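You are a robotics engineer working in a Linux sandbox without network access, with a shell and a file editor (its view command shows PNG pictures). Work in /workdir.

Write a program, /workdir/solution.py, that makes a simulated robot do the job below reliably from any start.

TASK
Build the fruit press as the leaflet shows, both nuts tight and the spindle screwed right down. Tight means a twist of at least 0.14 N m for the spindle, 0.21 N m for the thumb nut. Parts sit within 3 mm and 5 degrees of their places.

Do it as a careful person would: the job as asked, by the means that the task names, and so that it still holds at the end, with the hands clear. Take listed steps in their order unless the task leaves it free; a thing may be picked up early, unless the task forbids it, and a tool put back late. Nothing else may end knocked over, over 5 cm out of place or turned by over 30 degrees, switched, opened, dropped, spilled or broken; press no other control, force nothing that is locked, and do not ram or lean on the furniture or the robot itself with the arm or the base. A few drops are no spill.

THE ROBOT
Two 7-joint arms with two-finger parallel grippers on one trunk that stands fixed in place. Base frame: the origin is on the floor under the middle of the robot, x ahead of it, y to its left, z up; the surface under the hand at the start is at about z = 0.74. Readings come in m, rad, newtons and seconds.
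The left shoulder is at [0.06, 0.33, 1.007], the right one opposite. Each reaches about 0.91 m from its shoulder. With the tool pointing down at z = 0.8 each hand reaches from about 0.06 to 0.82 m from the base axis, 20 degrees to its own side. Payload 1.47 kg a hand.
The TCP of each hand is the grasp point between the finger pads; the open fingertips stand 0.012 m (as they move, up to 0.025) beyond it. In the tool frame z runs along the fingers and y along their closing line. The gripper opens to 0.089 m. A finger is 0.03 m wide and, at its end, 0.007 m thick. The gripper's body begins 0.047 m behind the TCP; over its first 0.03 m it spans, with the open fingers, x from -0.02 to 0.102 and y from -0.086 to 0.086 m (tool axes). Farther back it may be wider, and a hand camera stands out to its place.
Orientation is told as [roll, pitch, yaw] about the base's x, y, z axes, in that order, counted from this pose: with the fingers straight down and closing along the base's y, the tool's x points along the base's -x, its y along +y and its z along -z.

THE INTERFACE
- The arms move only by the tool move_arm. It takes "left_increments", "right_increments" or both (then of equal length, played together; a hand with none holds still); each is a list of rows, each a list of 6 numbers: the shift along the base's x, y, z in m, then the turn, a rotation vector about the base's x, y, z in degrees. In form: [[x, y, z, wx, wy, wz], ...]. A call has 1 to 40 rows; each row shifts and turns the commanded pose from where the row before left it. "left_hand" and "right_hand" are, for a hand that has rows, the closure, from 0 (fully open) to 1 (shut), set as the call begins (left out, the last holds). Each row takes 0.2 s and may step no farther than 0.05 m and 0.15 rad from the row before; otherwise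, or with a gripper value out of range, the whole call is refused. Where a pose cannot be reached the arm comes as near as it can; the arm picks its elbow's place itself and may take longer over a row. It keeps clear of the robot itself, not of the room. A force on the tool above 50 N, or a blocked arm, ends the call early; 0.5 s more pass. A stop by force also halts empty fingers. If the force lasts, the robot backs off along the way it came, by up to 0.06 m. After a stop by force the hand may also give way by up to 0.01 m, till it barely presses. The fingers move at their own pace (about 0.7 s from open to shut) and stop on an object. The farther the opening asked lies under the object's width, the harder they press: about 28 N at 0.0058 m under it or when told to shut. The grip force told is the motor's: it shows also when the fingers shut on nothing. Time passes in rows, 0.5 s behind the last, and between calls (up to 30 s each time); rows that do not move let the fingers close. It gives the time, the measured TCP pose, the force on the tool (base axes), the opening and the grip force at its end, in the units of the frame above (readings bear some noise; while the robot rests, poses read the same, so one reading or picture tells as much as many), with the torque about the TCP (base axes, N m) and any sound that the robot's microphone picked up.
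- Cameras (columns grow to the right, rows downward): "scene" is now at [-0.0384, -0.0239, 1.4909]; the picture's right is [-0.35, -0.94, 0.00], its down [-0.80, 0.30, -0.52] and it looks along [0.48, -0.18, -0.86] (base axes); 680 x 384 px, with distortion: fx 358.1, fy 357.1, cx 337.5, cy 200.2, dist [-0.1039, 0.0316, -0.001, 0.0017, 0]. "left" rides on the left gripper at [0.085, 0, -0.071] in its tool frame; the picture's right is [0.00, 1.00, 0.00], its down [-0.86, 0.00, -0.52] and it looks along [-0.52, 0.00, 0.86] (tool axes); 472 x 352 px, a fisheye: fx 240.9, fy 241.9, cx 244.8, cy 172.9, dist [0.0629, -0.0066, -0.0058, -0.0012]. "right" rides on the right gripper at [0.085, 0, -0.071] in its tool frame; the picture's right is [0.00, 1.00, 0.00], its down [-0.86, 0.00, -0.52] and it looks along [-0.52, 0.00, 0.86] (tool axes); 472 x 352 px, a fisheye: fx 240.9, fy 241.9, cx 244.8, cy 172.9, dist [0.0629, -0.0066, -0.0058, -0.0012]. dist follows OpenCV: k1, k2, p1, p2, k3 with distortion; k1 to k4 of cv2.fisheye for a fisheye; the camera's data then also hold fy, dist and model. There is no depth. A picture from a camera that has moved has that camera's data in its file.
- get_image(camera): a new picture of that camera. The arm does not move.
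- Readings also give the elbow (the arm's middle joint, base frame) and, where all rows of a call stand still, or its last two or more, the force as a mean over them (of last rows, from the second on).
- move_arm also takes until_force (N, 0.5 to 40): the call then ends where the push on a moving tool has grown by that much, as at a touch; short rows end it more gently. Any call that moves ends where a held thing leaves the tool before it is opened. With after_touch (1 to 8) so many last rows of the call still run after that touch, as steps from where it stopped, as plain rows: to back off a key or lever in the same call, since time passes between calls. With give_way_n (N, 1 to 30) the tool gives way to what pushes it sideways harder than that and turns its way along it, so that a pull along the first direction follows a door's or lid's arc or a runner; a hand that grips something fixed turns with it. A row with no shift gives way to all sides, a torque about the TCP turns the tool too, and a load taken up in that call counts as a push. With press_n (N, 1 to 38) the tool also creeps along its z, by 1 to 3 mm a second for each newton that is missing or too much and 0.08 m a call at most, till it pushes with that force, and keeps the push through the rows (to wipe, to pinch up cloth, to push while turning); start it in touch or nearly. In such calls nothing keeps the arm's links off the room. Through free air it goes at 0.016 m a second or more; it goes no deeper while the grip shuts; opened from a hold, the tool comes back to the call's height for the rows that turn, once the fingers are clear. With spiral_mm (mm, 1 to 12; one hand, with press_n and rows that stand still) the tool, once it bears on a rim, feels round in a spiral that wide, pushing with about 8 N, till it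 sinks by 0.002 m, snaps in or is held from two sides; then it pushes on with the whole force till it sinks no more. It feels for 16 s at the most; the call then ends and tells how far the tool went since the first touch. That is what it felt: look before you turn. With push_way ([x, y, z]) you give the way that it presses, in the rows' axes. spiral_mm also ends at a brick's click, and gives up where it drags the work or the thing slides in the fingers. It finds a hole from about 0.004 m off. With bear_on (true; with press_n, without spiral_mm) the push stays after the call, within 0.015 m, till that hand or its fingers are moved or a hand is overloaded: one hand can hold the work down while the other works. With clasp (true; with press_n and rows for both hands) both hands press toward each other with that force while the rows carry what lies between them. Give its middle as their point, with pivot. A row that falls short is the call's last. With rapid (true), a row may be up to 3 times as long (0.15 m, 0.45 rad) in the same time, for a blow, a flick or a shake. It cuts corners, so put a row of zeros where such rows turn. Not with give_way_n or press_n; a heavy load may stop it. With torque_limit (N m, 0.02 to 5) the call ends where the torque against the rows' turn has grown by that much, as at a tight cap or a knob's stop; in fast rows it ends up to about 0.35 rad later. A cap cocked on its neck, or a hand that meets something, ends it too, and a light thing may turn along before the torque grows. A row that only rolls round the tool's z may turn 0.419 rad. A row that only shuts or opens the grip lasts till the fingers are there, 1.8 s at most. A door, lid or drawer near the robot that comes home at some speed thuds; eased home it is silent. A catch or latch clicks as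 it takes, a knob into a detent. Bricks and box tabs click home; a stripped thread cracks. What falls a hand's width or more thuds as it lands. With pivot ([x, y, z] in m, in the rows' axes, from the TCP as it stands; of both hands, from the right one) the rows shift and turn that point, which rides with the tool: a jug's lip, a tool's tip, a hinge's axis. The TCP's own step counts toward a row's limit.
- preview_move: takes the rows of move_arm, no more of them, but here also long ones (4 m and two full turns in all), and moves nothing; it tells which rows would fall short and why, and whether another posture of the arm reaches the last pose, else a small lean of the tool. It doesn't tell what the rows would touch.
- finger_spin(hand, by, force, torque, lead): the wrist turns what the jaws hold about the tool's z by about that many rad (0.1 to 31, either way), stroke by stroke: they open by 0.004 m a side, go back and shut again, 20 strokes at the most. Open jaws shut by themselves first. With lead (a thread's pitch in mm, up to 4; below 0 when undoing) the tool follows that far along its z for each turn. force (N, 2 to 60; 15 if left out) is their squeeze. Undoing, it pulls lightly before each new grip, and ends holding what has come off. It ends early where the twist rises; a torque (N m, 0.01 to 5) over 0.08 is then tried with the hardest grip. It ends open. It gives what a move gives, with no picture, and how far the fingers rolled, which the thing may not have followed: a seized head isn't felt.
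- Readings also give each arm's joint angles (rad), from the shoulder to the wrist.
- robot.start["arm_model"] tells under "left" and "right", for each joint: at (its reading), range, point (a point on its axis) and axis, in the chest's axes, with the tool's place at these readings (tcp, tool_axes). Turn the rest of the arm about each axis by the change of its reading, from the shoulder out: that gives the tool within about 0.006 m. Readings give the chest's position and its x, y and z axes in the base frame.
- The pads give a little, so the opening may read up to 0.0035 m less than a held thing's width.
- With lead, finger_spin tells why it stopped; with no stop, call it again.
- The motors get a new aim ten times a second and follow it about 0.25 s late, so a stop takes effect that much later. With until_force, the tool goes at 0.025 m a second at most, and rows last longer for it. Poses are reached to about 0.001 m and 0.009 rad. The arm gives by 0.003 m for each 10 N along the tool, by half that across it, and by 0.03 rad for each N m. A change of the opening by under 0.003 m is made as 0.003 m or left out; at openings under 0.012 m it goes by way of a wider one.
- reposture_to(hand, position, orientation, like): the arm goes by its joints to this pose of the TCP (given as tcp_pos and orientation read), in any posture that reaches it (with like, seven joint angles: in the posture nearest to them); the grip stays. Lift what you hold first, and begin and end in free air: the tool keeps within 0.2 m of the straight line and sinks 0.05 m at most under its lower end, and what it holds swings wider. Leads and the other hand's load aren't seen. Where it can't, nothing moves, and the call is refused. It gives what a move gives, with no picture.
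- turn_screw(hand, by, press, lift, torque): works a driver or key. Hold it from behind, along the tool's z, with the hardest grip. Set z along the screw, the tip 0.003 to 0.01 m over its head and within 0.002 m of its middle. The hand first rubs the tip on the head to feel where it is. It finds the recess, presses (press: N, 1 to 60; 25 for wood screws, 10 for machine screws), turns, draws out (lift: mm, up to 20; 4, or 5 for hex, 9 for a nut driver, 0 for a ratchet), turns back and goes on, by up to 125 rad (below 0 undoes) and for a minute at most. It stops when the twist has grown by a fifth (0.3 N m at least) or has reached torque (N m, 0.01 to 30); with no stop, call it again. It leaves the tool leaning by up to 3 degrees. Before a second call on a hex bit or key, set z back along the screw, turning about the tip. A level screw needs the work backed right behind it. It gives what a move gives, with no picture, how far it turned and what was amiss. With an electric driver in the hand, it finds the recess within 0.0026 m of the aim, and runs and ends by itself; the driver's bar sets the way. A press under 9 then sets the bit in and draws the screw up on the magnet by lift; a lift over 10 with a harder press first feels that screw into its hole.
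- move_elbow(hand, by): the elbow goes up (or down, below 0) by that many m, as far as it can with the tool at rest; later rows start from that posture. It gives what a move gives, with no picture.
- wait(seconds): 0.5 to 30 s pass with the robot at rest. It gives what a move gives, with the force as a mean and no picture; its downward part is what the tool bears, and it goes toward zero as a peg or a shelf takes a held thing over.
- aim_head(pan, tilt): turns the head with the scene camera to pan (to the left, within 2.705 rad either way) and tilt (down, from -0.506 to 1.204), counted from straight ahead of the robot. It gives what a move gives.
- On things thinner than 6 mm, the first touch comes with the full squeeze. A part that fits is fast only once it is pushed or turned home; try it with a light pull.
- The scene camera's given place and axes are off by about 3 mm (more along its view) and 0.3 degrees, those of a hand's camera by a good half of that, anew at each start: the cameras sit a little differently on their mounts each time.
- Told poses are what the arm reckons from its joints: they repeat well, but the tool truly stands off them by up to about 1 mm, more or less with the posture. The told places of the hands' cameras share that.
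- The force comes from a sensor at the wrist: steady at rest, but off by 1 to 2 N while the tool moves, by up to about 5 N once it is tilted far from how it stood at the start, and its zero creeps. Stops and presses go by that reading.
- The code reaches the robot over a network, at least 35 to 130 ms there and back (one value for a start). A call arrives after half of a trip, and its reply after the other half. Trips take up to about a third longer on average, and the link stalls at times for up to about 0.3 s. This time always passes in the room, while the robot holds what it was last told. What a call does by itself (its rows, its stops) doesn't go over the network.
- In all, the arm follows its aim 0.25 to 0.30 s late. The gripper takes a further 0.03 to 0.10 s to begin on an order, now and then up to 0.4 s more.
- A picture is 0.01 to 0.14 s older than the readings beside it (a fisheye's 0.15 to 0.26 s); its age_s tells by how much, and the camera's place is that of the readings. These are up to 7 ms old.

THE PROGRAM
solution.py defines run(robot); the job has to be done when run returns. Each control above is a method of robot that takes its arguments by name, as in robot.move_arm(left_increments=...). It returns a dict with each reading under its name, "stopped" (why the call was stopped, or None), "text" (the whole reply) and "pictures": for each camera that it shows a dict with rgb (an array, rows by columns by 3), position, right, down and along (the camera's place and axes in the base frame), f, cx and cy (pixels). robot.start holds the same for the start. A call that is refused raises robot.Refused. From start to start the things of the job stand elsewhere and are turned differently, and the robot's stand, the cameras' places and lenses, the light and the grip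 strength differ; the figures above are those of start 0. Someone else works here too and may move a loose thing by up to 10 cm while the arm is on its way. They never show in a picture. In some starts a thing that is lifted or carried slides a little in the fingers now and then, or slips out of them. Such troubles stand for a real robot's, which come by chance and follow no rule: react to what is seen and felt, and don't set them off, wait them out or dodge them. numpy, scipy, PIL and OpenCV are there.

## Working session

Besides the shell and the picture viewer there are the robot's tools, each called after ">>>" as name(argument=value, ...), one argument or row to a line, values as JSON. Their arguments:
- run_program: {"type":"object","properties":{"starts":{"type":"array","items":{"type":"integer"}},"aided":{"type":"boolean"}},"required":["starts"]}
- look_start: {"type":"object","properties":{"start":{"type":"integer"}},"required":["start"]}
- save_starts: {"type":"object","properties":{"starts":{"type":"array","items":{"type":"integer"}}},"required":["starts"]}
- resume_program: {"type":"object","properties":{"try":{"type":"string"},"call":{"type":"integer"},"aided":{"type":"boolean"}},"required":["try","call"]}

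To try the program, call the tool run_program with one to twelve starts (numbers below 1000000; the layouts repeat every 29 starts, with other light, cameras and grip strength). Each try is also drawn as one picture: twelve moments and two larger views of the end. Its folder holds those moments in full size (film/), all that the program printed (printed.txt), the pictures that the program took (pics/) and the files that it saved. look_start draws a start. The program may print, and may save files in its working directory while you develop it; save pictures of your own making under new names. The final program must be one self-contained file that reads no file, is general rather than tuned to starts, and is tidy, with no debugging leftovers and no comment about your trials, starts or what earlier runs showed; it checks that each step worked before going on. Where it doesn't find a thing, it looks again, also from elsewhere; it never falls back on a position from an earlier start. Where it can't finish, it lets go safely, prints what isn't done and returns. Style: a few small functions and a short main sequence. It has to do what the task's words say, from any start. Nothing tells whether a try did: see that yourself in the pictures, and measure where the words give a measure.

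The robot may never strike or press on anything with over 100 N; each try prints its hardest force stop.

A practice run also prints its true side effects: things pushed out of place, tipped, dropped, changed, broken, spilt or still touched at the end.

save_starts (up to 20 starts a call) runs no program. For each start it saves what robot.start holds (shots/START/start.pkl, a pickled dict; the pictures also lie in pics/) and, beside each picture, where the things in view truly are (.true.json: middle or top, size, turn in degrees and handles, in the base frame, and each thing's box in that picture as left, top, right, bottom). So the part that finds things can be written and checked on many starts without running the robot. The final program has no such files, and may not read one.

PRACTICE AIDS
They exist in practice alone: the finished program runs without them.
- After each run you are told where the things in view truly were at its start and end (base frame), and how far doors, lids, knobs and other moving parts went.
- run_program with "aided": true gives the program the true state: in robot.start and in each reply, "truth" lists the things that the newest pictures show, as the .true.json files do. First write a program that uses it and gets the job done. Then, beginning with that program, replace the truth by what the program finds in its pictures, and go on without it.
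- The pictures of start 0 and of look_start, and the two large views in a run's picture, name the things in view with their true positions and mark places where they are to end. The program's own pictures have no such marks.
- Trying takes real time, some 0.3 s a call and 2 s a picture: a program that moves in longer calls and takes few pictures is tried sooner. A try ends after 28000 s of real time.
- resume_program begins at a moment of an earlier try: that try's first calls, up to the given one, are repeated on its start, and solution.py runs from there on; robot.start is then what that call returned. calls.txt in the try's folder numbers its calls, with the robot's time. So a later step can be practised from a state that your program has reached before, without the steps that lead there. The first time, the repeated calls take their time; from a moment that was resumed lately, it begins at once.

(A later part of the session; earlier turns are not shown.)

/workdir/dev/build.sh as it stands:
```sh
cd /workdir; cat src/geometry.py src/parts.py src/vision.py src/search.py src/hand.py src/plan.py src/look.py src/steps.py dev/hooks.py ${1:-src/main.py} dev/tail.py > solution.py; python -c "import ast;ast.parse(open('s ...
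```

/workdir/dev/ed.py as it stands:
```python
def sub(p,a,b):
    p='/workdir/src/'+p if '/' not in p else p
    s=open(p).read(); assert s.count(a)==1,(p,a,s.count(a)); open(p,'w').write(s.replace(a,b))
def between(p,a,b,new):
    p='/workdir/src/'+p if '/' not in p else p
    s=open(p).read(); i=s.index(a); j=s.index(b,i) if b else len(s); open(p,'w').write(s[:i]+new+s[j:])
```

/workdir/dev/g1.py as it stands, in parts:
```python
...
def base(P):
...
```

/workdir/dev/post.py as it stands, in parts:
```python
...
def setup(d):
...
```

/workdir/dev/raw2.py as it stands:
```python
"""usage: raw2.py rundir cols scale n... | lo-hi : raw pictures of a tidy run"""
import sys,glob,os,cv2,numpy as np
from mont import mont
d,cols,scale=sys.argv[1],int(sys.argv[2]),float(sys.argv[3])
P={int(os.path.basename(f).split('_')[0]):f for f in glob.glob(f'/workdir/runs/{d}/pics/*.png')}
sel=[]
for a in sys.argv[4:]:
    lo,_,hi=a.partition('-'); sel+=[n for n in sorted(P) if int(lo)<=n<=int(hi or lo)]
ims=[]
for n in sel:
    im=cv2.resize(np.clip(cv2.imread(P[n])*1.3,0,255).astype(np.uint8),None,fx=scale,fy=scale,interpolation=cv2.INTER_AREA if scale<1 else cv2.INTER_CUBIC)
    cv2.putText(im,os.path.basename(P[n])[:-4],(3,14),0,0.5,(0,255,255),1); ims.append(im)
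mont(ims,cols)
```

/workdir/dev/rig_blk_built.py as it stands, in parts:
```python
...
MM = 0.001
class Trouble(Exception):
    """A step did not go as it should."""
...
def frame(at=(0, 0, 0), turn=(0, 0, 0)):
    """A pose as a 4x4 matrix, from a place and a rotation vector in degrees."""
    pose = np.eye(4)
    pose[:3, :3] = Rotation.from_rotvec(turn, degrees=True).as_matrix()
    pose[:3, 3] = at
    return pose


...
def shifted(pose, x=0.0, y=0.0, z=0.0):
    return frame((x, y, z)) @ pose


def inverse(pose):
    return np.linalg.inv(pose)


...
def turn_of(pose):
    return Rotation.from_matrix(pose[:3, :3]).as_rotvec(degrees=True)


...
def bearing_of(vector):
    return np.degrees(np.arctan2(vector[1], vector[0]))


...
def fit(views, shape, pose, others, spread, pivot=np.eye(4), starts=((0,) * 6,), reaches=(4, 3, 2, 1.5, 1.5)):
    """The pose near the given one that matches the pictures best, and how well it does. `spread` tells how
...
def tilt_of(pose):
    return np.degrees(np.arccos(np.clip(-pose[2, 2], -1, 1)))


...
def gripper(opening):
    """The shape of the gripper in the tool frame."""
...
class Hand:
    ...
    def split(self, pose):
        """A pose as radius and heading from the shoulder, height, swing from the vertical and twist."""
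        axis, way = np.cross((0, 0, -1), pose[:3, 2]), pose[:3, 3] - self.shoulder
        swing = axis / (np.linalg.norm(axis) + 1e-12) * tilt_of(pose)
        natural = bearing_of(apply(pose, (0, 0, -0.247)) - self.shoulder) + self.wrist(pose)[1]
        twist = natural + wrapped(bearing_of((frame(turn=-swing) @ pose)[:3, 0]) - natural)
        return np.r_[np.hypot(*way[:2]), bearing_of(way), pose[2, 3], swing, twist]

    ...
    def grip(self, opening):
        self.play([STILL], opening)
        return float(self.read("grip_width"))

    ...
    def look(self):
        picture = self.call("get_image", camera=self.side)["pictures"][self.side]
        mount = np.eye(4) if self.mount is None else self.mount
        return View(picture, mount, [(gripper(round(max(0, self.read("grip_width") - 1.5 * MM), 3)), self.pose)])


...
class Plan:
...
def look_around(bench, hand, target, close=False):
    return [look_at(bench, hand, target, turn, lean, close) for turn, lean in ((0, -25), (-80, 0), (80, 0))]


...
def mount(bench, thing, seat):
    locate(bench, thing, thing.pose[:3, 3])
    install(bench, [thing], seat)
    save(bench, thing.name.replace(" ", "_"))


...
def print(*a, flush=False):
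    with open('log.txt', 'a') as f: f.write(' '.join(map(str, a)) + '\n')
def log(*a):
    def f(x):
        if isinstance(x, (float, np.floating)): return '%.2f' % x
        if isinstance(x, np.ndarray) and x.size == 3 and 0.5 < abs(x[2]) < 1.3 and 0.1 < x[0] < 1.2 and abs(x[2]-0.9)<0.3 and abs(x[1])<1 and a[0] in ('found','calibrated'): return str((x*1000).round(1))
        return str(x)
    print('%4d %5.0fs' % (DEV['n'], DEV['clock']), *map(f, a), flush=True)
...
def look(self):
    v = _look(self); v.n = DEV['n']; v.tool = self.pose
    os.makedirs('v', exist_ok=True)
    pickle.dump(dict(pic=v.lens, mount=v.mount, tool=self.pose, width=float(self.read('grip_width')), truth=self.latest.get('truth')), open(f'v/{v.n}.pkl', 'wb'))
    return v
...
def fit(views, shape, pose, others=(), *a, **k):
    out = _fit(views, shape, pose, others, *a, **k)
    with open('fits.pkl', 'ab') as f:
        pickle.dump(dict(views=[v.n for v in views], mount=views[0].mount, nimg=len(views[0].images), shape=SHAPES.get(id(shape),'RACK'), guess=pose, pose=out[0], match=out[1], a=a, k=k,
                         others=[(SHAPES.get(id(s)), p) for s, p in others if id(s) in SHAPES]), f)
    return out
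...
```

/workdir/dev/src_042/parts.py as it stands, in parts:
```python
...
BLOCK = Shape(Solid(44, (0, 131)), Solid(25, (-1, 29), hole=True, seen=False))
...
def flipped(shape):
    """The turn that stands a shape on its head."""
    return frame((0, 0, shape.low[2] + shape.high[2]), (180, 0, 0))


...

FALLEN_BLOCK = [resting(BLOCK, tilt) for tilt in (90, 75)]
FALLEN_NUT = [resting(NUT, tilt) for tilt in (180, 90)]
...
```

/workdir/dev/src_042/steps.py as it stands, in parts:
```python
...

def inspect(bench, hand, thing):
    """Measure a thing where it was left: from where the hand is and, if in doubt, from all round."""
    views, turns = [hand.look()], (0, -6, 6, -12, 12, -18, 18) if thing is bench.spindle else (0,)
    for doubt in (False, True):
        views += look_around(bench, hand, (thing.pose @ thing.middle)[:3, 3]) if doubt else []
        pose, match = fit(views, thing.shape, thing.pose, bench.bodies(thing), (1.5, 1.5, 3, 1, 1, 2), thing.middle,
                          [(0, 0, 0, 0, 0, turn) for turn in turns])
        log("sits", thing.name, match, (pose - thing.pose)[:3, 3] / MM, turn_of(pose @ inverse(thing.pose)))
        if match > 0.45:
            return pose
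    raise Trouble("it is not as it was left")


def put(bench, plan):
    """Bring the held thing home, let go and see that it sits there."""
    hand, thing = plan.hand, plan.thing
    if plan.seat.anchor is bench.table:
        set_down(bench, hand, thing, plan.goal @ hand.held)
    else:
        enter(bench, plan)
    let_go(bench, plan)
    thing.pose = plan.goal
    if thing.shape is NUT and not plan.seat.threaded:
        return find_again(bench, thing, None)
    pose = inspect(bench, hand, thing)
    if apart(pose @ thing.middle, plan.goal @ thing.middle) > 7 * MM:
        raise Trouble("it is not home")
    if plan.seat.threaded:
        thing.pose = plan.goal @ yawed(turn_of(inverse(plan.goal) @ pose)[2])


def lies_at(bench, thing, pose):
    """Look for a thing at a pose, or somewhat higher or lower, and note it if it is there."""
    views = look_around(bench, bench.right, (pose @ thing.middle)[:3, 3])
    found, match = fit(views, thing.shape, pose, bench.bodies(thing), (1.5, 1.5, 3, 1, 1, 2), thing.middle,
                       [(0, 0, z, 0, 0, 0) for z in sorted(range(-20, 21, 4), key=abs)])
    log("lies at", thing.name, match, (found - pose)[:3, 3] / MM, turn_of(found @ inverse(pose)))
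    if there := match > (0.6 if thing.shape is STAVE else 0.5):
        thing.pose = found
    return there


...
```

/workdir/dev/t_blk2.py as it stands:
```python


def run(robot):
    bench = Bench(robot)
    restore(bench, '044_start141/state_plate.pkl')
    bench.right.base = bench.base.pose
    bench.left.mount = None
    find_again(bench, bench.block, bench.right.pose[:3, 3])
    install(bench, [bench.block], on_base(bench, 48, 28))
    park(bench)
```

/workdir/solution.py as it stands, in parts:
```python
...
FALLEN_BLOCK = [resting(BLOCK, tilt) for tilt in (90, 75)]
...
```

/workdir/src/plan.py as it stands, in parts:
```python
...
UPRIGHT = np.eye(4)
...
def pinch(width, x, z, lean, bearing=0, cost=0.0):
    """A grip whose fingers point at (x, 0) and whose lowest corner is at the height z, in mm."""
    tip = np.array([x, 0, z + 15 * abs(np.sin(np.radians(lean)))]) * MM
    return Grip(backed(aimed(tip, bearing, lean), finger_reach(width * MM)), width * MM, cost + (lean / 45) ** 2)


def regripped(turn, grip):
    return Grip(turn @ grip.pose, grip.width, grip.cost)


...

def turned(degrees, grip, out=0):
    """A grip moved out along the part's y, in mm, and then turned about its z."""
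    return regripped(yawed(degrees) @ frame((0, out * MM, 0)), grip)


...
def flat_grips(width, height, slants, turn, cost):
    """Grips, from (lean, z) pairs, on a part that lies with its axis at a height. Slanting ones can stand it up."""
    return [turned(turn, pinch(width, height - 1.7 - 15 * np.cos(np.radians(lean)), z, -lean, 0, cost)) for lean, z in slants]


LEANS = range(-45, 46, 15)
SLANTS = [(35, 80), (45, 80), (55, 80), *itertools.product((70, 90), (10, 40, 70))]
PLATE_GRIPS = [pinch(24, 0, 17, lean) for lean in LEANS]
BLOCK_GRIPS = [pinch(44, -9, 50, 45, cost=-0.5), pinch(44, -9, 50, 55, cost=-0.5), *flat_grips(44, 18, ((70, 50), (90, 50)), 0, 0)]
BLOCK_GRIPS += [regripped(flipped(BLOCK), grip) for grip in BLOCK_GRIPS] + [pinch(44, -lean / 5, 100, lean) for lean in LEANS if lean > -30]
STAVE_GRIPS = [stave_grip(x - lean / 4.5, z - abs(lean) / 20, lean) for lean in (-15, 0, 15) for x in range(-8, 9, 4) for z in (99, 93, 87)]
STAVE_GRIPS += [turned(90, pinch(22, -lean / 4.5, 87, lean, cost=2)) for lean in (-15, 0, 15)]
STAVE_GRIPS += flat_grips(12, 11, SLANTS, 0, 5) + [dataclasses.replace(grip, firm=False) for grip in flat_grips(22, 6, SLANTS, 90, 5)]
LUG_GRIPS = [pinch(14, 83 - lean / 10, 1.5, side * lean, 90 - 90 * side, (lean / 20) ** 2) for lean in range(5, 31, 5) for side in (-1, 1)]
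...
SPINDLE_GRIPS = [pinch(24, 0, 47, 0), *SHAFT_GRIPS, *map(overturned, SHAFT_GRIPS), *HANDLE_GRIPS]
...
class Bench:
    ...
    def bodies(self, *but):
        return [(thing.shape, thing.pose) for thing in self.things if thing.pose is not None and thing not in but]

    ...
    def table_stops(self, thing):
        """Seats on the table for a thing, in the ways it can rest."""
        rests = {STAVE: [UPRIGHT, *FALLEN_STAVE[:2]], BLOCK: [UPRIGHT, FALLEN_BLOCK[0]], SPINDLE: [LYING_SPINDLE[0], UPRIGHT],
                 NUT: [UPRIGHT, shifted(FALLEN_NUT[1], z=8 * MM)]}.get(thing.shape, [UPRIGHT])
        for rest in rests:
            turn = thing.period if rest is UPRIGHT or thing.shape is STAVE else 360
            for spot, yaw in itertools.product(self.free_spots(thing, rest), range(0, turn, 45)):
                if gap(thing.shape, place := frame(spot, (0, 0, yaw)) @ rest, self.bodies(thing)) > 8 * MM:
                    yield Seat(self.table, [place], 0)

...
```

```bash
cd /workdir/dev; python - <<'EOF'
from ed import *
between('plan.py','BLOCK_GRIPS = [pinch(44','STAVE_GRIPS = [stave_grip','''BLOCK_GRIPS = [pinch(44, -lean / 5, 100, lean) for lean in LEANS[2:]] + [pinch(44, -9, 50, lean, cost=-0.5) for lean in (45, 55)]
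BLOCK_GRIPS += flat_grips(44, 18, ((70, 50), (90, 50)), 0, 0) + [*map(makeshift, flat_grips(44, 12, ((45, 100), (55, 95)), 0, 7))]
BLOCK_GRIPS += [makeshift(regripped(flipped(BLOCK), grip)) for grip in BLOCK_GRIPS if tilt_of(grip.pose) > 40]
''')
sub('plan.py','''def turned(degrees, grip, out=0):''','''def makeshift(grip):
    """A grip that serves only to put a part down elsewhere."""
    return dataclasses.replace(grip, firm=False)


def turned(degrees, grip, out=0):''')
sub('plan.py','[dataclasses.replace(grip, firm=False) for grip in flat_grips(22, 6, SLANTS, 90, 5)]','[*map(makeshift, flat_grips(22, 6, SLANTS, 90, 5))]')
sub('parts.py','for tilt in (90, 75)]','for tilt in (90, 75, 60)]')
EOF
(timeout 280 python pb.py 28 > pb_a.txt &  timeout 280 python pb.py 40 rim > pb_b.txt; wait); cat pb_a.txt; echo; grep -v yaw pb_b.txt; grep NONE pb_b.txt
```

```text
0 [ 445. -548.  762.] yaw 4 ['r:seat l45 z61'] 1s
1 [ 610. -231.  761.] yaw -76 ['r:seat l45 z61'] 0s
2 [ 729. -762.  762.] yaw -149 ['r:stand l-45 z111', 'r:seat l0 z100'] 11s
3 [ 586. -631.  762.] yaw -151 ['r:seat l45 z61'] 0s
4 [ 734. -663.  762.] yaw 45 ['r:lay l135 z19', 'r:seat l45 z61'] 11s
5 [ 510. -529.  762.] yaw -52 ['r:seat l45 z61'] 0s
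6 [ 513. -451.  762.] yaw 3 ['r:stand l-55 z107', 'r:seat l0 z100'] 10s
7 [ 250. -409.  762.] yaw 16 ['r:seat l55 z62'] 2s
8 [ 545. -512.  761.] yaw -15 ['r:lay l-125 z68', 'r:seat l45 z61'] 7s
9 [ 633. -537.  762.] yaw -160 ['r:seat l45 z61'] 0s
10 [ 541. -521.  761.] yaw -44 ['r:stand l-55 z107', 'r:seat l0 z100'] 4s
11 [ 344. -630.  762.] yaw -21 ['r:stand l-45 z111', 'r:seat l0 z100'] 9s
12 [ 427. -532.  762.] yaw -56 ['r:stand l-45 z111', 'r:seat l0 z100'] 10s
13 [ 285. -491.  762.] yaw -34 ['r:stand l-45 z111', 'r:seat l0 z100'] 8s
14 [ 622. -509.  762.] yaw -12 ['r:lay l-125 z68', 'r:seat l45 z61'] 7s
15 [240. -82. 762.] yaw -49 ['r:seat l45 z61'] 1s
16 [ 316. -354.  761.] yaw -81 ['r:seat l45 z61'] 2s
17 [ 216. -402.  761.] yaw 90 ['r:seat l45 z61'] 3s
18 [ 544. -485.  762.] yaw 133 ['r:seat l45 z61'] 0s
19 [ 593. -632.  762.] yaw -65 ['r:lay l-135 z69', 'r:seat l45 z61'] 7s
20 [ 564. -656.  762.] yaw -160 ['r:seat l45 z61'] 0s
21 [ 556. -565.  762.] yaw -26 ['r:lay l-135 z69', 'r:seat l45 z61'] 4s
22 [ 588. -312.  761.] yaw 88 ['r:lay l-135 z19', 'r:seat l45 z61'] 39s
23 [ 363. -387.  762.] yaw -13 ['r:stand l-55 z107', 'r:seat l0 z100'] 12s
24 [ 371. -580.  762.] yaw -117 ['r:seat l45 z61'] 1s
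25 [ 376. -473.  762.] yaw -41 ['r:stand l-45 z111', 'r:seat l0 z100'] 13s
26 [ 750. -553.  762.] yaw -33 ['r:lay l-135 z69', 'l:seat l45 z61'] 9s
27 [ 623. -392.  761.] yaw 5 ['r:lay l-90 z65', 'r:seat l45 z61'] 6s
11 seat l45 z61
5 stand l-45 z111 | seat l0 z100
3 stand l-55 z107 | seat l0 z100
3 lay l-135 z69 | seat l45 z61
2 lay l-125 z68 | seat l45 z61
1 lay l135 z19 | seat l45 z61
1 seat l55 z62
1 lay l-135 z19 | seat l45 z61
1 lay l-90 z65 | seat l45 z61

12 seat l45 z61
8 seat l15 z104
7 seat l30 z108
6 seat l-15 z104
4 seat l55 z62
2 stand l-45 z111 | seat l0 z100
1 seat l45 z111
```

```bash
cd /workdir/dev; python - <<'EOF'
from ed import *
sub('plan.py','BLOCK: [UPRIGHT, FALLEN_BLOCK[0]]','BLOCK: [FALLEN_BLOCK[0], UPRIGHT]')
EOF
cd ..; sh dev/build.sh dev/t_blk2.py && grep -c "state_plate" solution.py; grep -c makeshift solution.py
```

```text
1
4
```

>>> resume_program(
  try="043_start141",
  call=75,
  aided=true,
)

```text
start 141: the program ran to its end; ended at 270 s after 44 calls; force stops 0; side effects: none; picture: runs/046_start141/film.png
truly, at the start (base frame, m): stave middle [0.472, 0.124, 0.801], turned -73.0 degrees; stave middle [0.551, 0.113, 0.801], turned -73.0 degrees; stave middle [0.502, 0.027, 0.801], turned -73.0 degrees; stave middle [0.571, 0.048, 0.801], turned -73.0 degrees; stave middle [0.531, 0.178, 0.801], turned -73.0 degrees; stave middle [0.492, 0.059, 0.801], turned -73.0 degrees; stave middle [0.581, 0.015, 0.801], turned -73.0 degrees; stave middle [0.512, -0.006, 0.801], turned -73.0 degrees; stave middle [0.541, 0.145, 0.801], turned -73.0 degrees; stave middle [0.462, 0.157, 0.801], turned -73.0 degrees; stave middle [0.561, 0.08, 0.801], turned -73.0 degrees; stave middle [0.482, 0.092, 0.801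], turned -73.0 degrees; black hoop middle [0.326, 0.166, 0.749], turned -77.0 degrees; red top hoop middle [0.461, -0.357, 0.75], turned 42.0 degrees; pressing plate middle [0.434, -0.623, 0.761], turned -165.0 degrees; pressing block middle [0.626, -0.557, 0.806], turned -52.0 degrees
truly, at the end (base frame, m): stave middle [0.472, 0.124, 0.801], turned -73.0 degrees; stave middle [0.551, 0.113, 0.801], turned -73.0 degrees; stave middle [0.502, 0.027, 0.801], turned -73.0 degrees; stave middle [0.571, 0.048, 0.801], turned -73.0 degrees; stave middle [0.531, 0.178, 0.801], turned -73.0 degrees; stave middle [0.492, 0.059, 0.801], turned -73.0 degrees; stave middle [0.581, 0.015, 0.801], turned -73.0 degrees; stave middle [0.512, -0.006, 0.801], turned -73.0 degrees; stave middle [0.541, 0.145, 0.801], turned -73.0 degrees; stave middle [0.462, 0.157, 0.801], turned -73.0 degrees; stave middle [0.561, 0.08, 0.801], turned -73.0 degrees; stave middle [0.482, 0.092, 0.801], turned -73.0 degrees; black hoop middle [0.326, 0.166, 0.749], turned -77.0 degrees; red top hoop middle [0.461, -0.357, 0.75], turned 42.0 degrees; pressing plate middle [0.417, -0.169, 0.795], turned -91.0 degrees; pressing block middle [0.416, -0.169, 0.854], turned 24.0 degrees
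```

>>> resume_program(
  try="043_start141",
  call=174,
  aided=true,
)

```text
start 141: the program ran to its end; ended at 645 s after 105 calls; force stops 0; side effects: none; picture: runs/047_start141/film.png
truly, at the start (base frame, m): stave middle [0.472, 0.124, 0.801], turned -73.0 degrees; stave middle [0.551, 0.113, 0.801], turned -73.0 degrees; stave middle [0.502, 0.027, 0.801], turned -73.0 degrees; stave middle [0.571, 0.048, 0.801], turned -73.0 degrees; stave middle [0.531, 0.178, 0.801], turned -73.0 degrees; stave middle [0.492, 0.059, 0.801], turned -73.0 degrees; stave middle [0.581, 0.015, 0.801], turned -73.0 degrees; stave middle [0.512, -0.006, 0.801], turned -73.0 degrees; stave middle [0.541, 0.145, 0.801], turned -73.0 degrees; stave middle [0.462, 0.157, 0.801], turned -73.0 degrees; stave middle [0.561, 0.08, 0.801], turned -73.0 degrees; stave middle [0.482, 0.092, 0.801], turned -73.0 degrees; black hoop middle [0.326, 0.166, 0.749], turned -77.0 degrees; red top hoop middle [0.461, -0.357, 0.75], turned 42.0 degrees; pressing plate middle [0.434, -0.623, 0.761], turned -165.0 degrees; pressing block middle [0.626, -0.557, 0.806], turned -52.0 degrees
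truly, at the end (base frame, m): stave middle [0.472, 0.124, 0.801], turned -73.0 degrees; stave middle [0.551, 0.113, 0.801], turned -73.0 degrees; stave middle [0.502, 0.027, 0.801], turned -73.0 degrees; stave middle [0.571, 0.048, 0.801], turned -73.0 degrees; stave middle [0.531, 0.178, 0.801], turned -73.0 degrees; stave middle [0.492, 0.059, 0.801], turned -73.0 degrees; stave middle [0.581, 0.015, 0.801], turned -73.0 degrees; stave middle [0.512, -0.006, 0.801], turned -73.0 degrees; stave middle [0.541, 0.145, 0.801], turned -73.0 degrees; stave middle [0.462, 0.157, 0.801], turned -73.0 degrees; stave middle [0.561, 0.08, 0.801], turned -73.0 degrees; stave middle [0.482, 0.092, 0.801], turned -73.0 degrees; black hoop middle [0.326, 0.166, 0.749], turned -77.0 degrees; red top hoop middle [0.461, -0.357, 0.75], turned 42.0 degrees; pressing plate middle [0.416, -0.17, 0.795], turned -91.0 degrees; pressing block middle [0.416, -0.17, 0.854], turned -109.0 degrees
```

```bash
cd /workdir; for r in 046 047; do echo == $r; cut -c1-200 runs/${r}_start141/log.txt; done
```

```text
== 046
  61   162s found block 0.79+0.68 [ 598.92 -463.44  770.81] t82 0.66+0.65 [ 599.16 -466.64  774.2 ] t79
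  67   185s found block 0.76+0.73 [ 595.98 -458.76  762.78] t91 0.62+0.40 [ 602.55 -472.49  763.19] t91
  71   210s socket 0.34 0.83
  71   210s PLAN block base [ 0.  0. 48.] r x-9 z50 lean55 c1.0 tw-71/-11 st0.40
  76   225s hover block 0.73 [-0.12 -0.85  0.  ] [-0.43 -0.21 -0.11]
  80   231s gripped 0.75 43.20 [ 0.2  0.6 -1. ]
  87   242s in hand block 0.83 foot [-2.17  0.04 -0.37] [-0.11  0.82  0.03] TRUE [0.48 0.39 0.97] tilt 0/0.7
  91   252s anchor 0.65 [ 0.87 -0.85 -0.16] [0.   0.   0.03]
  96   259s mouth [ 0.38  0.97 -8.45] [ 0.28 -0.2  -0.48] [ 1.9  0.8 -1.9]
  97   262s touch [0.58 0.87 0.55] [ 1.8  0.8 -1.1] 43.20 1.09
 101   265s sits block 0.74 [ 0.22  0.01 -0.03] [-0.62  0.94 -0.08]
== 047
  61   375s found block 0.36+0.41 [ 613.7  -730.61  779.4 ] t74 0.33+0.41 [ 420.3  -733.17  764.13] t88
  69   402s found block 0.28+0.24 [ 611.83 -734.57  766.26] t86 0.21+0.29 [ 512.58 -376.23  793.3 ] t58
  83   437s found block 0.37+0.56 [ 374.6  -286.01  791.68] t61 0.33+0.40 [ 373.96 -282.19  783.47] t78
  85   468s found block 0.48+0.63 [ 371.31 -284.14  765.59] t91 0.37+0.73 [ 375.48 -285.78  793.03] t63
  91   490s found block 0.40+0.73 [ 375.02 -287.19  791.27] t61 0.45+0.48 [ 370.   -285.01  766.72] t86
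  95   517s socket 0.45 0.98
  95   517s PLAN block table [ 629.08 -495.45  762.  ] r x11 z52 lean70 c2.4 tw43/16 st0.13
 100   531s hover block 0.58 [0.18 0.73 0.68] [ 0.2  -0.05 -0.01]
 104   537s gripped 1.40 43.60 [-0.3  0.1  0.2]
 109   558s set down [0.21 0.05 0.34] [ 0.8  0.  -0.1]
 112   560s sits block 0.68 [-0.21  2.07 -1.79] [0.09 1.29 0.05]
 112   560s PLAN block base [ 0.  0. 48.] r x-9 z50 lean45 c0.5 tw43/-10 st0.32
 119   577s hover block 0.82 [-0.96  1.63 -0.01] [ 0.05  1.78 -0.02]
 125   585s gripped 0.63 43.20 [-0.5 -1.3  0. ]
 132   595s in hand block 0.84 foot [-1.62  0.23 -1.8 ] [-0.12 -1.08  0.1 ] TRUE [ 1.15 -0.01  0.56] tilt 1/0.9
 136   605s anchor 0.67 [ 0.7  -0.95 -0.12] [0.   0.   0.05]
 141   612s mouth [-0.53  0.32 -2.41] [-0.22  0.05 -0.16] [ 1.6  0.9 -1.6]
 141   612s touch [-0.53  0.32 25.59] [ 1.6  0.9 -1.6] 43.20 27.20
 148   617s in hand block 0.80 foot [-0.35 -0.01 -0.33] [ 0.01 -0.03  0.  ] TRUE [ 1.45 -0.11  0.51] tilt 0/0.1
 152   627s anchor 0.70 [ 0.92 -0.46  0.19] [0.   0.   0.07]
 157   634s mouth [-0.13 -0.09 -7.25] [0.19 0.24 0.1 ] [ 1.4  0.9 -1.5]
 158   636s touch [0.57 0.01 0.15] [1.6 0.3 0.5] 43.20 2.09
 162   640s sits block 0.81 [ 0.41 -1.37 -0.39] [-0.47  0.53  0.07]
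```

```bash
cd /workdir; cat runs/043_start139/printed.txt; cat dev/e9.py; grep -n "finger_spin" runs/043_start139/calls.txt | tail -4; ls runs/043_start139/pics/*_right.png | sed 's/.*\///' | sort -n | tail -70 | tr '\n' ' '
```

```text
stave: it has slipped out of the fingers
stave: it is not as it was left
stave: the grip has failed
spindle: it is not as it was left
Stopped at the step 'spindle': the spindle is nowhere to be seen. Not done: spindle.
from post import *
ims=[]
for d in sorted(glob.glob('../runs/%s_*'%sys.argv[1])):
    V,b,m=setup(d); B=b.base.pose
    b.red_hoop.pose=shifted(B,z=0.126); b.bar.pose=B@frame((0,0,0.184),(0,0,90))
    for n,s in zip(b.nuts,(-1,1)): n.pose=B@frame((0,s*0.1,0.2))
    near=[v for v in V[-14:] if np.linalg.norm(v.pose[:3,3]-apply(B,(0,0,0.2)))<0.3]
    sp=max((fit(near[-1:],SPINDLE,B@frame((0,0,0.182),(0,0,a)),b.bodies(),(1,1,3,0.3,0.3,5)) for a in range(0,180,10)),key=lambda f:f[1])
    out=['spindle %s %.2f'%(((inverse(B)@sp[0])[:3,3]*1000-(0,0,182)).round(1),sp[1])]
    for t in (b.bar,*b.nuts):
        p,mm=fit(near,t.shape,t.pose,b.bodies(t),(1,1,2,0.3,0.3,0.5),t.middle); out.append('%s %s %.2f'%(t.name[-3:],((p-t.pose)[:3,3]*1000).round(1),mm))
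    calls=open(d+'/calls.txt').read()
    print(d[-3:],*out,'spins',calls.count('finger_spin'),flush=True)
    im=cv2.imread(sorted(glob.glob(d+'/film/*.png'))[-1])
    red=(im[...,2].astype(int)>1.9*im[...,1].astype(int)+10)&(im[...,2]>60); red[300:]=0; ys,xs=np.nonzero(red); x,y=int(np.median(xs)),int(np.median(ys))
    im=cv2.resize(im[max(0,y-65):y+55,max(0,x-80):x+80],None,fx=2.3,fy=2.3,interpolation=cv2.INTER_CUBIC); im=np.clip(im*1.4,0,255).astype(np.uint8)
    cv2.putText(im,d[-3:],(3,16),0,0.6,(0,255,255),1); ims.append(im)
mont(ims,4)
990:990 2162.0 s finger_spin
999:999 2182.3 s finger_spin
1008:1008 2202.9 s finger_spin
1017:1017 2233.9 s finger_spin
947_right.png 957_right.png 959_right.png 961_right.png 963_right.png 966_right.png 969_right.png 976_right.png 978_right.png 980_right.png 984_right.png 994_right.png 996_right.png 998_right.png 1000_right.png 1011_right.png 1020_right.png 1029_right.png 1037_right.png 1046_right.png 1055_right.png 1064_right.png 1074_right.png 1083_right.png 1085_right.png 1087_right.png 1089_right.png 1092_right.png 1094_right.png 1098_right.png 1100_right.png 1102_right.png 1104_right.png 1106_right.png 1108_right.png 1110_right.png 1114_right.png 1116_right.png 1118_right.png 1120_right.png 1123_right.png 1125_right.png 1127_right.png 1129_right.png 1131_right.png 1133_right.png 1135_right.png 1137_right.png 1139_right.png 1141_right.png 1143_right.png 1145_right.png 1147_right.png 1149_right.png 1153_right.png 1155_right.png 1157_right.png 1159_right.png 1161_right.png 1165_right.png 1168_right.png 1170_right.png 1172_right.png 1174_right.png 1176_right.png 1178_right.png 1180_right.png 1182_right.png 1184_right.png 1186_right.png 
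```

```bash
cd /workdir/dev; python - <<'EOF'
from ed import *
between('steps.py','def inspect(bench, hand, thing):','def put(bench, plan):','''def settled(bench, views, thing, pose, heights=(0,), turn=90):
    """Fit a thing that was left at a pose. It may lie at other heights (mm) and, if it is the spindle, be turned."""
    turns = sorted(range(-turn, turn + 1, 6), key=abs) if thing is bench.spindle else (0,)
    return fit(views, thing.shape, pose, bench.bodies(thing), (1.5, 1.5, 3, 1, 1, 2), thing.middle,
               [(0, 0, z, 0, 0, yaw) for z in heights for yaw in turns])


def inspect(bench, hand, thing):
    """Measure a thing where it was left: from where the hand is and, if in doubt, from all round."""
    views = [hand.look()]
    for doubt in (False, True):
        views += look_around(bench, hand, (thing.pose @ thing.middle)[:3, 3]) if doubt else []
        pose, match = settled(bench, views, thing, thing.pose, turn=90 if doubt else 18)
        log("sits", thing.name, match, (pose - thing.pose)[:3, 3] / MM, turn_of(pose @ inverse(thing.pose)))
        if match > 0.45:
            return pose
    raise Trouble("it is not as it was left")


''')
sub('steps.py','''    found, match = fit(views, thing.shape, pose, bench.bodies(thing), (1.5, 1.5, 3, 1, 1, 2), thing.middle,
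                       [(0, 0, z, 0, 0, 0) for z in sorted(range(-20, 21, 4), key=abs)])
''','''    found, match = settled(bench, views, thing, pose, sorted(range(-20, 21, 4), key=abs))
''')
EOF
cat > e12.py <<'EOF'
from post import *
d='../runs/043_start139'
V,b,m=setup(d); B=b.base.pose; N={v.n:v for v in V}
b.red_hoop.pose=shifted(B,z=0.126); b.bar.pose=B@frame((0,0,0.184),(0,0,90)); b.black_hoop.pose=shifted(B,z=0.05)
for n,s in zip(b.nuts,(-1,1)): n.pose=B@frame((0,s*0.1,0.2))
for n,z in ((1055,186),(1064,184),(1074,182),(1083,181)):
    t=N[n].tool; g=t@inverse(SPINDLE_GRIPS[0].pose); g=frame((*B[:2,3],g[2,3]-0.028),(0,0,bearing_of(g[:3,0])))
    for turn in (18,90):
        t0=time.time(); p,mm=settled(b,[N[n]],b.spindle,g,turn=turn); print(n,turn,'%.2f'%mm,((p-B)[:3,3]*1000).round(1),turn_of(p@inverse(g)).round(1),'%.1fs'%(time.time()-t0))
for views,hs in (([1083,1085,1087,1089],(0,)),([1092,1094,1098],sorted(range(-20,21,4),key=abs))):
    for turn in (18,90):
        t0=time.time(); p,mm=settled(b,[N[n] for n in views],b.spindle,g,hs,turn); print(views,turn,'%.2f'%mm,((p-B)[:3,3]*1000).round(1),turn_of(p@inverse(g)).round(1),'%.1fs'%(time.time()-t0))
EOF
python e12.py; python raw2.py 043_start139 4 0.7 1064-1098
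```

```text
1055 18 0.35 [  0.7   1.2 180.1] [0.3 0.2 0.2] 0.3s
1055 90 0.35 [  0.7   1.2 180.1] [0.3 0.2 0.2] 1.2s
1064 18 0.37 [  1.3   1.3 178.4] [-0.  -0.2 -0. ] 0.2s
1064 90 0.37 [  1.3   1.3 178.4] [-0.  -0.2 -0. ] 1.1s
1074 18 0.39 [  1.6   4.6 178.3] [ 3.3 -0.6  0.1] 0.2s
1074 90 0.39 [  1.6   4.6 178.3] [ 3.3 -0.6  0.1] 1.1s
1083 18 0.34 [ -0.6  -0.6 176.1] [ 0.  -0.   0.5] 0.2s
1083 90 0.34 [ -0.6  -0.6 176.1] [ 0.  -0.   0.5] 1.1s
[1083, 1085, 1087, 1089] 18 0.45 [  1.2  -0.1 181.5] [ -0.5  -0.3 -13.6] 0.9s
[1083, 1085, 1087, 1089] 90 0.45 [  1.2  -0.1 181.5] [ -0.5  -0.3 -13.6] 3.9s
[1092, 1094, 1098] 18 0.61 [  0.8   0.5 184.2] [ -0.1  -0.1 -13.9] 7.4s
[1092, 1094, 1098] 90 0.61 [  0.8   0.5 184.2] [ -0.1  -0.1 -13.9] 33.1s
```

View /workdir/dev/a.png

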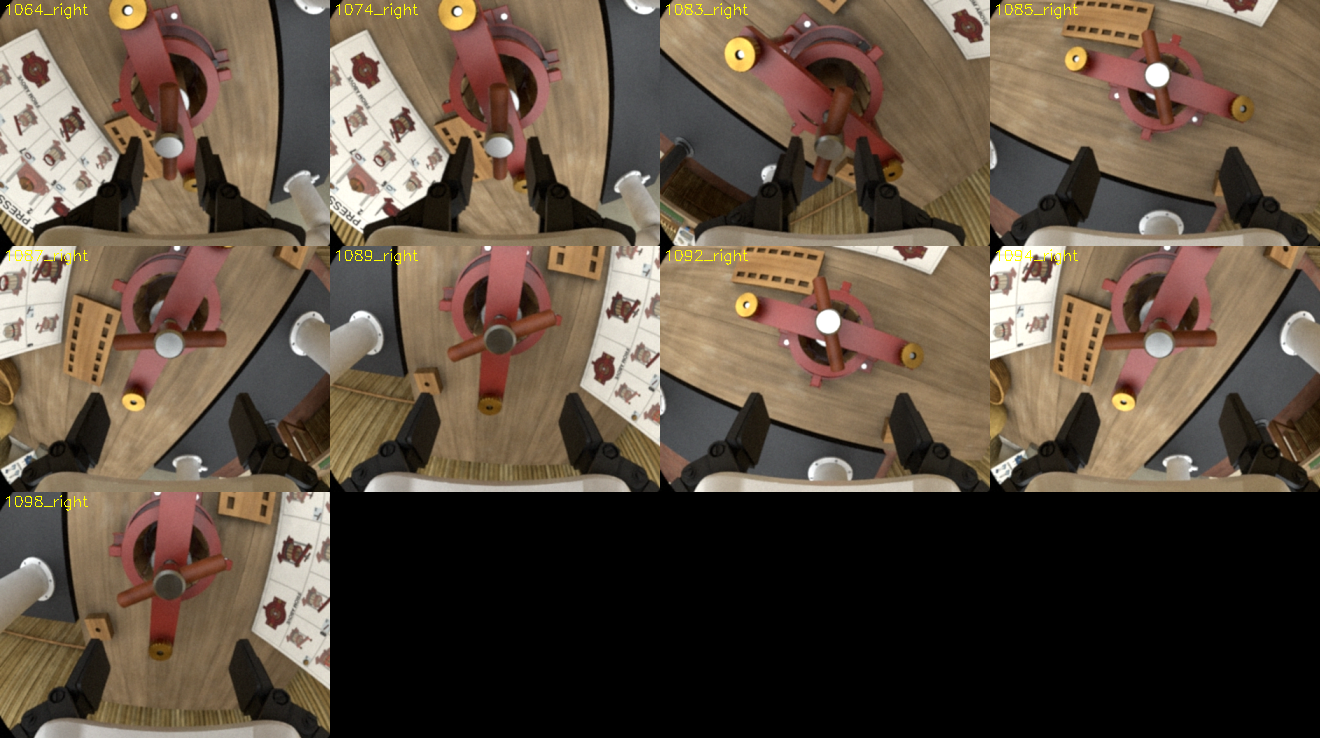

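```bash
cd /workdir/dev; cat > e12.py <<'EOF'
from post import *
d='../runs/'+sys.argv[1]
V,b,m=setup(d); B=b.base.pose; N={v.n:v for v in V}
print(m, B[:3,3], V[0].mount[:3,3]*1000)
b.red_hoop.pose=shifted(B,z=0.126); b.bar.pose=B@frame((0,0,0.184),(0,0,90)); b.black_hoop.pose=shifted(B,z=0.05)
for n,s in zip(b.nuts,(-1,1)): n.pose=B@frame((0,s*0.1,0.2))
for v in V:
    t=v.tool; g=t@inverse(SPINDLE_GRIPS[0].pose)
    if np.linalg.norm((g-B)[:2,3])<0.004 and 0.19<(g-B)[2,3]<0.24 and tilt_of(t)<2:
        v.blockers=[(gripper(0.037),t)]
        g=frame((*B[:2,3],g[2,3]-0.028),(0,0,bearing_of(g[:3,0])))
        out=[]
        for h in (-4,0,4,8):
            p,mm=settled(b,[v],b.spindle,g,(h,),turn=18); out.append('%.2f %s %.0f'%(mm,((p-B)[:3,3]*1000).round(1),turn_of(p@inverse(g))[2]))
        print(v.n,'hand %.1f'%((g-B)[2,3]*1000),' | '.join(out))
if len(sys.argv)>2:
    views=[N[int(n)] for n in sys.argv[2:]]
    for h in (0,4,8,12):
        p,mm=settled(b,views,b.spindle,g,(h,),18); print(h,'%.2f'%mm,((p-B)[:3,3]*1000).round(1),turn_of(p@inverse(g)).round(1))
EOF
python e12.py 043_start139 1085 1087 1089 1092 1094 1098; python e12.py 043_start144; cat ../runs/036*/log.txt | grep -A3 "spun 3" | head -40
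```

```text
0.7087167529377304 [ 0.4153 -0.2217  0.7389] [2.0208 1.5358 1.2102]
52 hand 170.3 0.25 [  0.2   0.1 166.6] 1 | 0.29 [ -1.2  -0.1 169.3] 16 | 0.28 [ -0.6  -0.3 173.9] -0 | 0.27 [ -0.1   0.6 178.3] 0
73 hand 173.6 0.25 [ -0.3  -0.5 170.4] -3 | 0.32 [ -4.3  -0.4 171.3] -2 | 0.35 [ -0.9  -0.6 174.6] -2 | 0.32 [ -0.2  -1.2 180.8] -2
976 hand 204.0 0.30 [ -0.2   1.3 200.6] 1 | 0.29 [  0.6   2.4 206. ] 0 | 0.25 [  0.2   0.6 208.6] 1 | 0.28 [  0.1  -0.7 212.3] 1
984 hand 180.9 0.33 [  1.6  -1.1 178.5] 17 | 0.35 [  0.2  -0.7 182. ] 1 | 0.41 [ -2.4   1.  185.5] -5 | 0.34 [  1.6  -0.6 191.9] -1
994 hand 209.2 0.39 [ -1.3   0.2 200.4] 1 | 0.32 [ -1.1   0.5 207.7] 4 | 0.28 [ -0.8   1.3 210.2] -0 | 0.27 [ -0.1   0.4 216.9] -2
1011 hand 196.4 0.46 [  1.1   3.1 194.5] 0 | 0.73 [  1.5   2.8 194.6] 0 | 0.72 [  1.6   2.8 194.6] 0 | 0.73 [  1.5   2.7 194.8] 0
1020 hand 191.2 0.31 [  1.    0.7 188.7] 0 | 0.48 [  1.3   3.6 192.6] 0 | 0.72 [  1.2   2.1 193.7] 0 | 0.72 [  1.2   2.2 193.7] 0
1029 hand 187.9 0.35 [  0.3   0.9 186.5] -0 | 0.35 [  0.5   1.1 186.9] -0 | 0.61 [  2.5   5.  189. ] -0 | 0.73 [  1.7   2.3 191.2] -0
1037 hand 186.2 0.34 [  1.2   1.  184.6] 0 | 0.34 [  0.9   1.9 185.4] 0 | 0.72 [  1.4   1.8 189.4] 0 | 0.72 [  1.4   1.8 189.4] 0
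1046 hand 183.1 0.34 [  0.1   0.6 181.9] -0 | 0.35 [  0.8   1.6 181.9] -0 | 0.59 [  2.6   4.8 184.6] -0 | 0.72 [  1.4   1.8 187.2] -0
1055 hand 181.8 0.34 [  1.    0.7 179.6] 0 | 0.35 [  0.7   1.2 180.1] 0 | 0.71 [  1.6   2.  184.9] 0 | 0.70 [  1.6   2.  184.9] 0
1064 hand 180.1 0.31 [  0.8   0.2 178.1] -0 | 0.37 [  1.3   1.3 178.4] -0 | 0.56 [  1.9   5.2 181. ] -0 | 0.68 [  1.2   2.4 183.2] -0
1074 hand 178.7 0.32 [  1.1   0.8 175.2] -0 | 0.39 [  1.6   4.6 178.3] 0 | 0.69 [  1.5   1.9 181.3] 0 | 0.70 [  1.5   1.8 181.4] 0
1083 hand 176.4 0.38 [  0.8  -0.2 171.5] -17 | 0.34 [ -0.6  -0.6 176.1] 0 | 0.70 [  0.4  -0.2 181.1] -14 | 0.70 [  0.7  -0.1 181.3] -14
0 0.00 [222.1 163.4 222.3] [0. 0. 0.]
4 0.00 [222.1 163.4 226.3] [0. 0. 0.]
8 0.00 [222.1 163.5 230.3] [0. 0. 0.]
12 0.00 [222.1 163.5 234.3] [0. 0. 0.]
0.7659700322947043 [ 0.4156 -0.2193  0.7391] [-0.5221  0.9377  1.0304]
56 hand 170.5 0.19 [ -1.    0.4 165.5] -1 | 0.21 [  0.1   0.5 172.2] 0 | 0.29 [ -2.7  -0.7 170.6] -0 | 0.32 [ -1.9  -0.5 176.7] 1
777 hand 196.3 0.63 [  0.2   2.9 193.8] -0 | 0.80 [ -0.    0.4 195.7] -0 | 0.80 [ -0.    0.5 195.7] -0 | 0.35 [  0.2   2.2 198.5] -1
785 hand 193.2 0.62 [  0.6   2.9 191.8] 0 | 0.78 [ -0.1   0.6 193.6] 0 | 0.78 [ -0.1   0.6 193.6] 0 | 0.42 [ -0.1   2.9 194.1] -0
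794 hand 191.1 0.62 [  0.4   3.2 190. ] 0 | 0.79 [  0.1   0.5 192. ] 0 | 0.79 [  0.1   0.5 192. ] 0 | 0.41 [  0.1   2.3 192.5] 0
804 hand 189.2 0.62 [  0.5   3.1 188.2] 0 | 0.81 [  0.1   0.5 190.2] 0 | 0.81 [  0.1   0.5 190.2] 0 | 0.81 [  0.1   0.5 190.2] 0
811 hand 188.0 0.63 [  0.6   3.4 186.6] -0 | 0.78 [  0.1   0.7 188.7] -0 | 0.78 [  0.1   0.7 188.7] -0 | 0.77 [  0.2   1.1 188.4] -0
817 hand 185.6 0.61 [  0.6   3.4 183.7] -0 | 0.76 [ -0.2   0.5 186. ] 0 | 0.76 [ -0.2   0.5 186. ] 0 | 0.39 [ -0.2   3.2 186.5] -0
826 hand 182.9 0.62 [  1.3   2.7 181.7] 0 | 0.76 [  0.5   0.1 183.7] 0 | 0.76 [  0.4   0.2 183.7] 0 | 0.41 [  0.5   2.1 184. ] -0
834 hand 180.1 0.50 [  0.5   3.8 178. ] 0 | 0.76 [ -0.2   0.5 181.9] 0 | 0.75 [ -0.2   0.5 181.9] 0 | 0.76 [ -0.2   0.6 181.8] 0
843 hand 180.2 0.46 [ -1.2   0.2 181. ] 14 | 0.80 [ -0.5  -0.1 181.6] 13 | 0.80 [ -0.5  -0.1 181.6] 13 | 0.79 [ -0.5  -0.  181.6] 13
```

```bash
cd /workdir/dev; python - <<'EOF'
from ed import *
between('steps.py','def settled(bench','def put(bench, plan):','''def settled(bench, views, thing, pose, height, turn):
    """Fit a thing that was left at a pose. It may be off by a height (mm) and, if it is the spindle, by a turn."""
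    turns = range(-turn, turn + 1, 6) if thing is bench.spindle else (0,)
    offsets = sorted(((0, 0, z, 0, 0, yaw) for z in range(-height, height + 1, 4) for yaw in turns), key=np.linalg.norm)
    return fit(views, thing.shape, pose, bench.bodies(thing), (1.5, 1.5, 3, 1, 1, 2), thing.middle, offsets)


def inspect(bench, hand, thing):
    """Measure a thing where it was left: from where the hand is and, if in doubt, from all round."""
    views = [hand.look()]
    for doubt in (False, True):
        views += look_around(bench, hand, (thing.pose @ thing.middle)[:3, 3]) if doubt else []
        pose, match = settled(bench, views, thing, thing.pose, 4 if thing is bench.spindle else 0, 90 if doubt else 24)
        log("sits", thing.name, match, (pose - thing.pose)[:3, 3] / MM, turn_of(pose @ inverse(thing.pose)))
        if match > 0.45:
            return pose
    raise Trouble("it is not as it was left")


''')
sub('steps.py','settled(bench, views, thing, pose, sorted(range(-20, 21, 4), key=abs))','settled(bench, views, thing, pose, 20, 90)')
EOF
cat > e12.py <<'EOF'
from post import *
for r in sys.argv[1:]:
    V,b,m=setup('../runs/'+r); B=b.base.pose
    b.red_hoop.pose=shifted(B,z=0.126); b.bar.pose=B@frame((0,0,0.184),(0,0,90)); b.black_hoop.pose=shifted(B,z=0.05)
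    for n,s in zip(b.nuts,(-1,1)): n.pose=B@frame((0,s*0.1,0.2))
    out=[]; first=min(int(l.split()[0]) for l in open('../runs/'+r+'/calls.txt') if 'finger_spin' in l)
    for v in V:
        t=v.tool; g=t@inverse(SPINDLE_GRIPS[0].pose)
        if v.n>first and np.linalg.norm((g-B)[:2,3])<0.004 and 0.19<(g-B)[2,3]<0.228 and tilt_of(t)<2:
            v.blockers=[(gripper(0.037),t)]
            g=frame((*B[:2,3],g[2,3]-0.028),(0,0,bearing_of(g[:3,0])))
            p,mm=settled(b,[v],b.spindle,g,4,24); out.append('%.0f>%.1f(%.2f,%.0f)'%((g-B)[2,3]*1000,(p-B)[2,3]*1000,mm,turn_of(p@inverse(g))[2]))
    print(r[-3:],*out,flush=True)
EOF
(python e12.py 043_start139 043_start136 043_start138 043_start140 043_start142 > o1.txt & python e12.py 043_start143 043_start145 043_start146 043_start147 042_start133 > o2.txt; wait); cat o1.txt o2.txt
```

```text
139 181>185.5(0.41,-5) 196>194.6(0.73,0) 191>193.7(0.72,0) 188>189.0(0.61,-0) 186>189.4(0.72,0) 183>184.6(0.59,-0) 182>184.9(0.71,0) 180>181.0(0.56,-0) 179>181.3(0.69,0) 176>181.1(0.70,-14)
136 178>185.5(0.38,-9) 196>196.1(0.80,-0) 193>194.4(0.80,-0) 192>192.4(0.78,-0) 190>190.2(0.81,-0) 187>187.9(0.79,0) 184>186.2(0.77,-0) 183>184.2(0.81,0) 181>181.5(0.78,0) 179>182.0(0.78,-13)
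138 194>194.5(0.78,0) 192>193.1(0.78,-0) 188>190.5(0.78,1) 185>188.8(0.76,0) 183>186.7(0.80,0) 182>185.3(0.78,1) 180>183.2(0.75,0) 178>181.7(0.78,-14)
140 196>194.8(0.81,0) 192>192.9(0.79,0) 190>190.4(0.78,0) 187>188.6(0.75,-0) 186>187.1(0.78,-0) 186>184.5(0.79,0) 182>183.2(0.79,-1) 182>182.3(0.77,-17)
142 195>194.1(0.75,-0) 191>192.1(0.75,0) 189>190.9(0.76,0) 188>188.5(0.75,-0) 185>187.0(0.74,-0) 184>185.2(0.78,-0) 182>183.0(0.75,0) 180>181.7(0.82,-16)
143 179>179.5(0.33,18) 197>196.1(0.75,-0) 193>194.6(0.75,0) 191>191.9(0.74,-0) 189>190.0(0.76,-0) 186>187.9(0.76,0) 185>186.1(0.76,0) 183>184.4(0.77,-0) 182>182.3(0.73,-0) 181>182.0(0.78,-13)
145 195>195.0(0.73,-0) 192>193.4(0.73,0) 190>191.2(0.75,0) 188>189.8(0.75,0) 187>187.9(0.73,0) 185>185.3(0.72,-0) 182>183.2(0.74,0) 179>181.4(0.72,-0) 180>181.3(0.75,-6)
146 196>194.6(0.75,0) 191>192.4(0.75,-0) 189>190.4(0.76,0) 187>188.6(0.72,0) 185>186.3(0.74,-0) 183>184.3(0.76,-0) 181>182.7(0.76,0) 181>181.2(0.75,9)
147 194>193.4(0.76,-0) 191>192.6(0.78,0) 189>190.8(0.75,0) 188>188.0(0.76,0) 186>186.5(0.74,0) 184>184.4(0.78,0) 180>181.7(0.78,0) 179>181.9(0.74,9)
133 179>177.1(0.35,16) 194>195.3(0.72,-0) 192>194.6(0.74,0) 192>192.2(0.70,-0) 189>190.1(0.71,0) 187>188.4(0.65,0) 185>185.4(0.64,-1) 182>184.0(0.69,0) 182>181.8(0.64,-1) 182>183.0(0.68,-17)
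```

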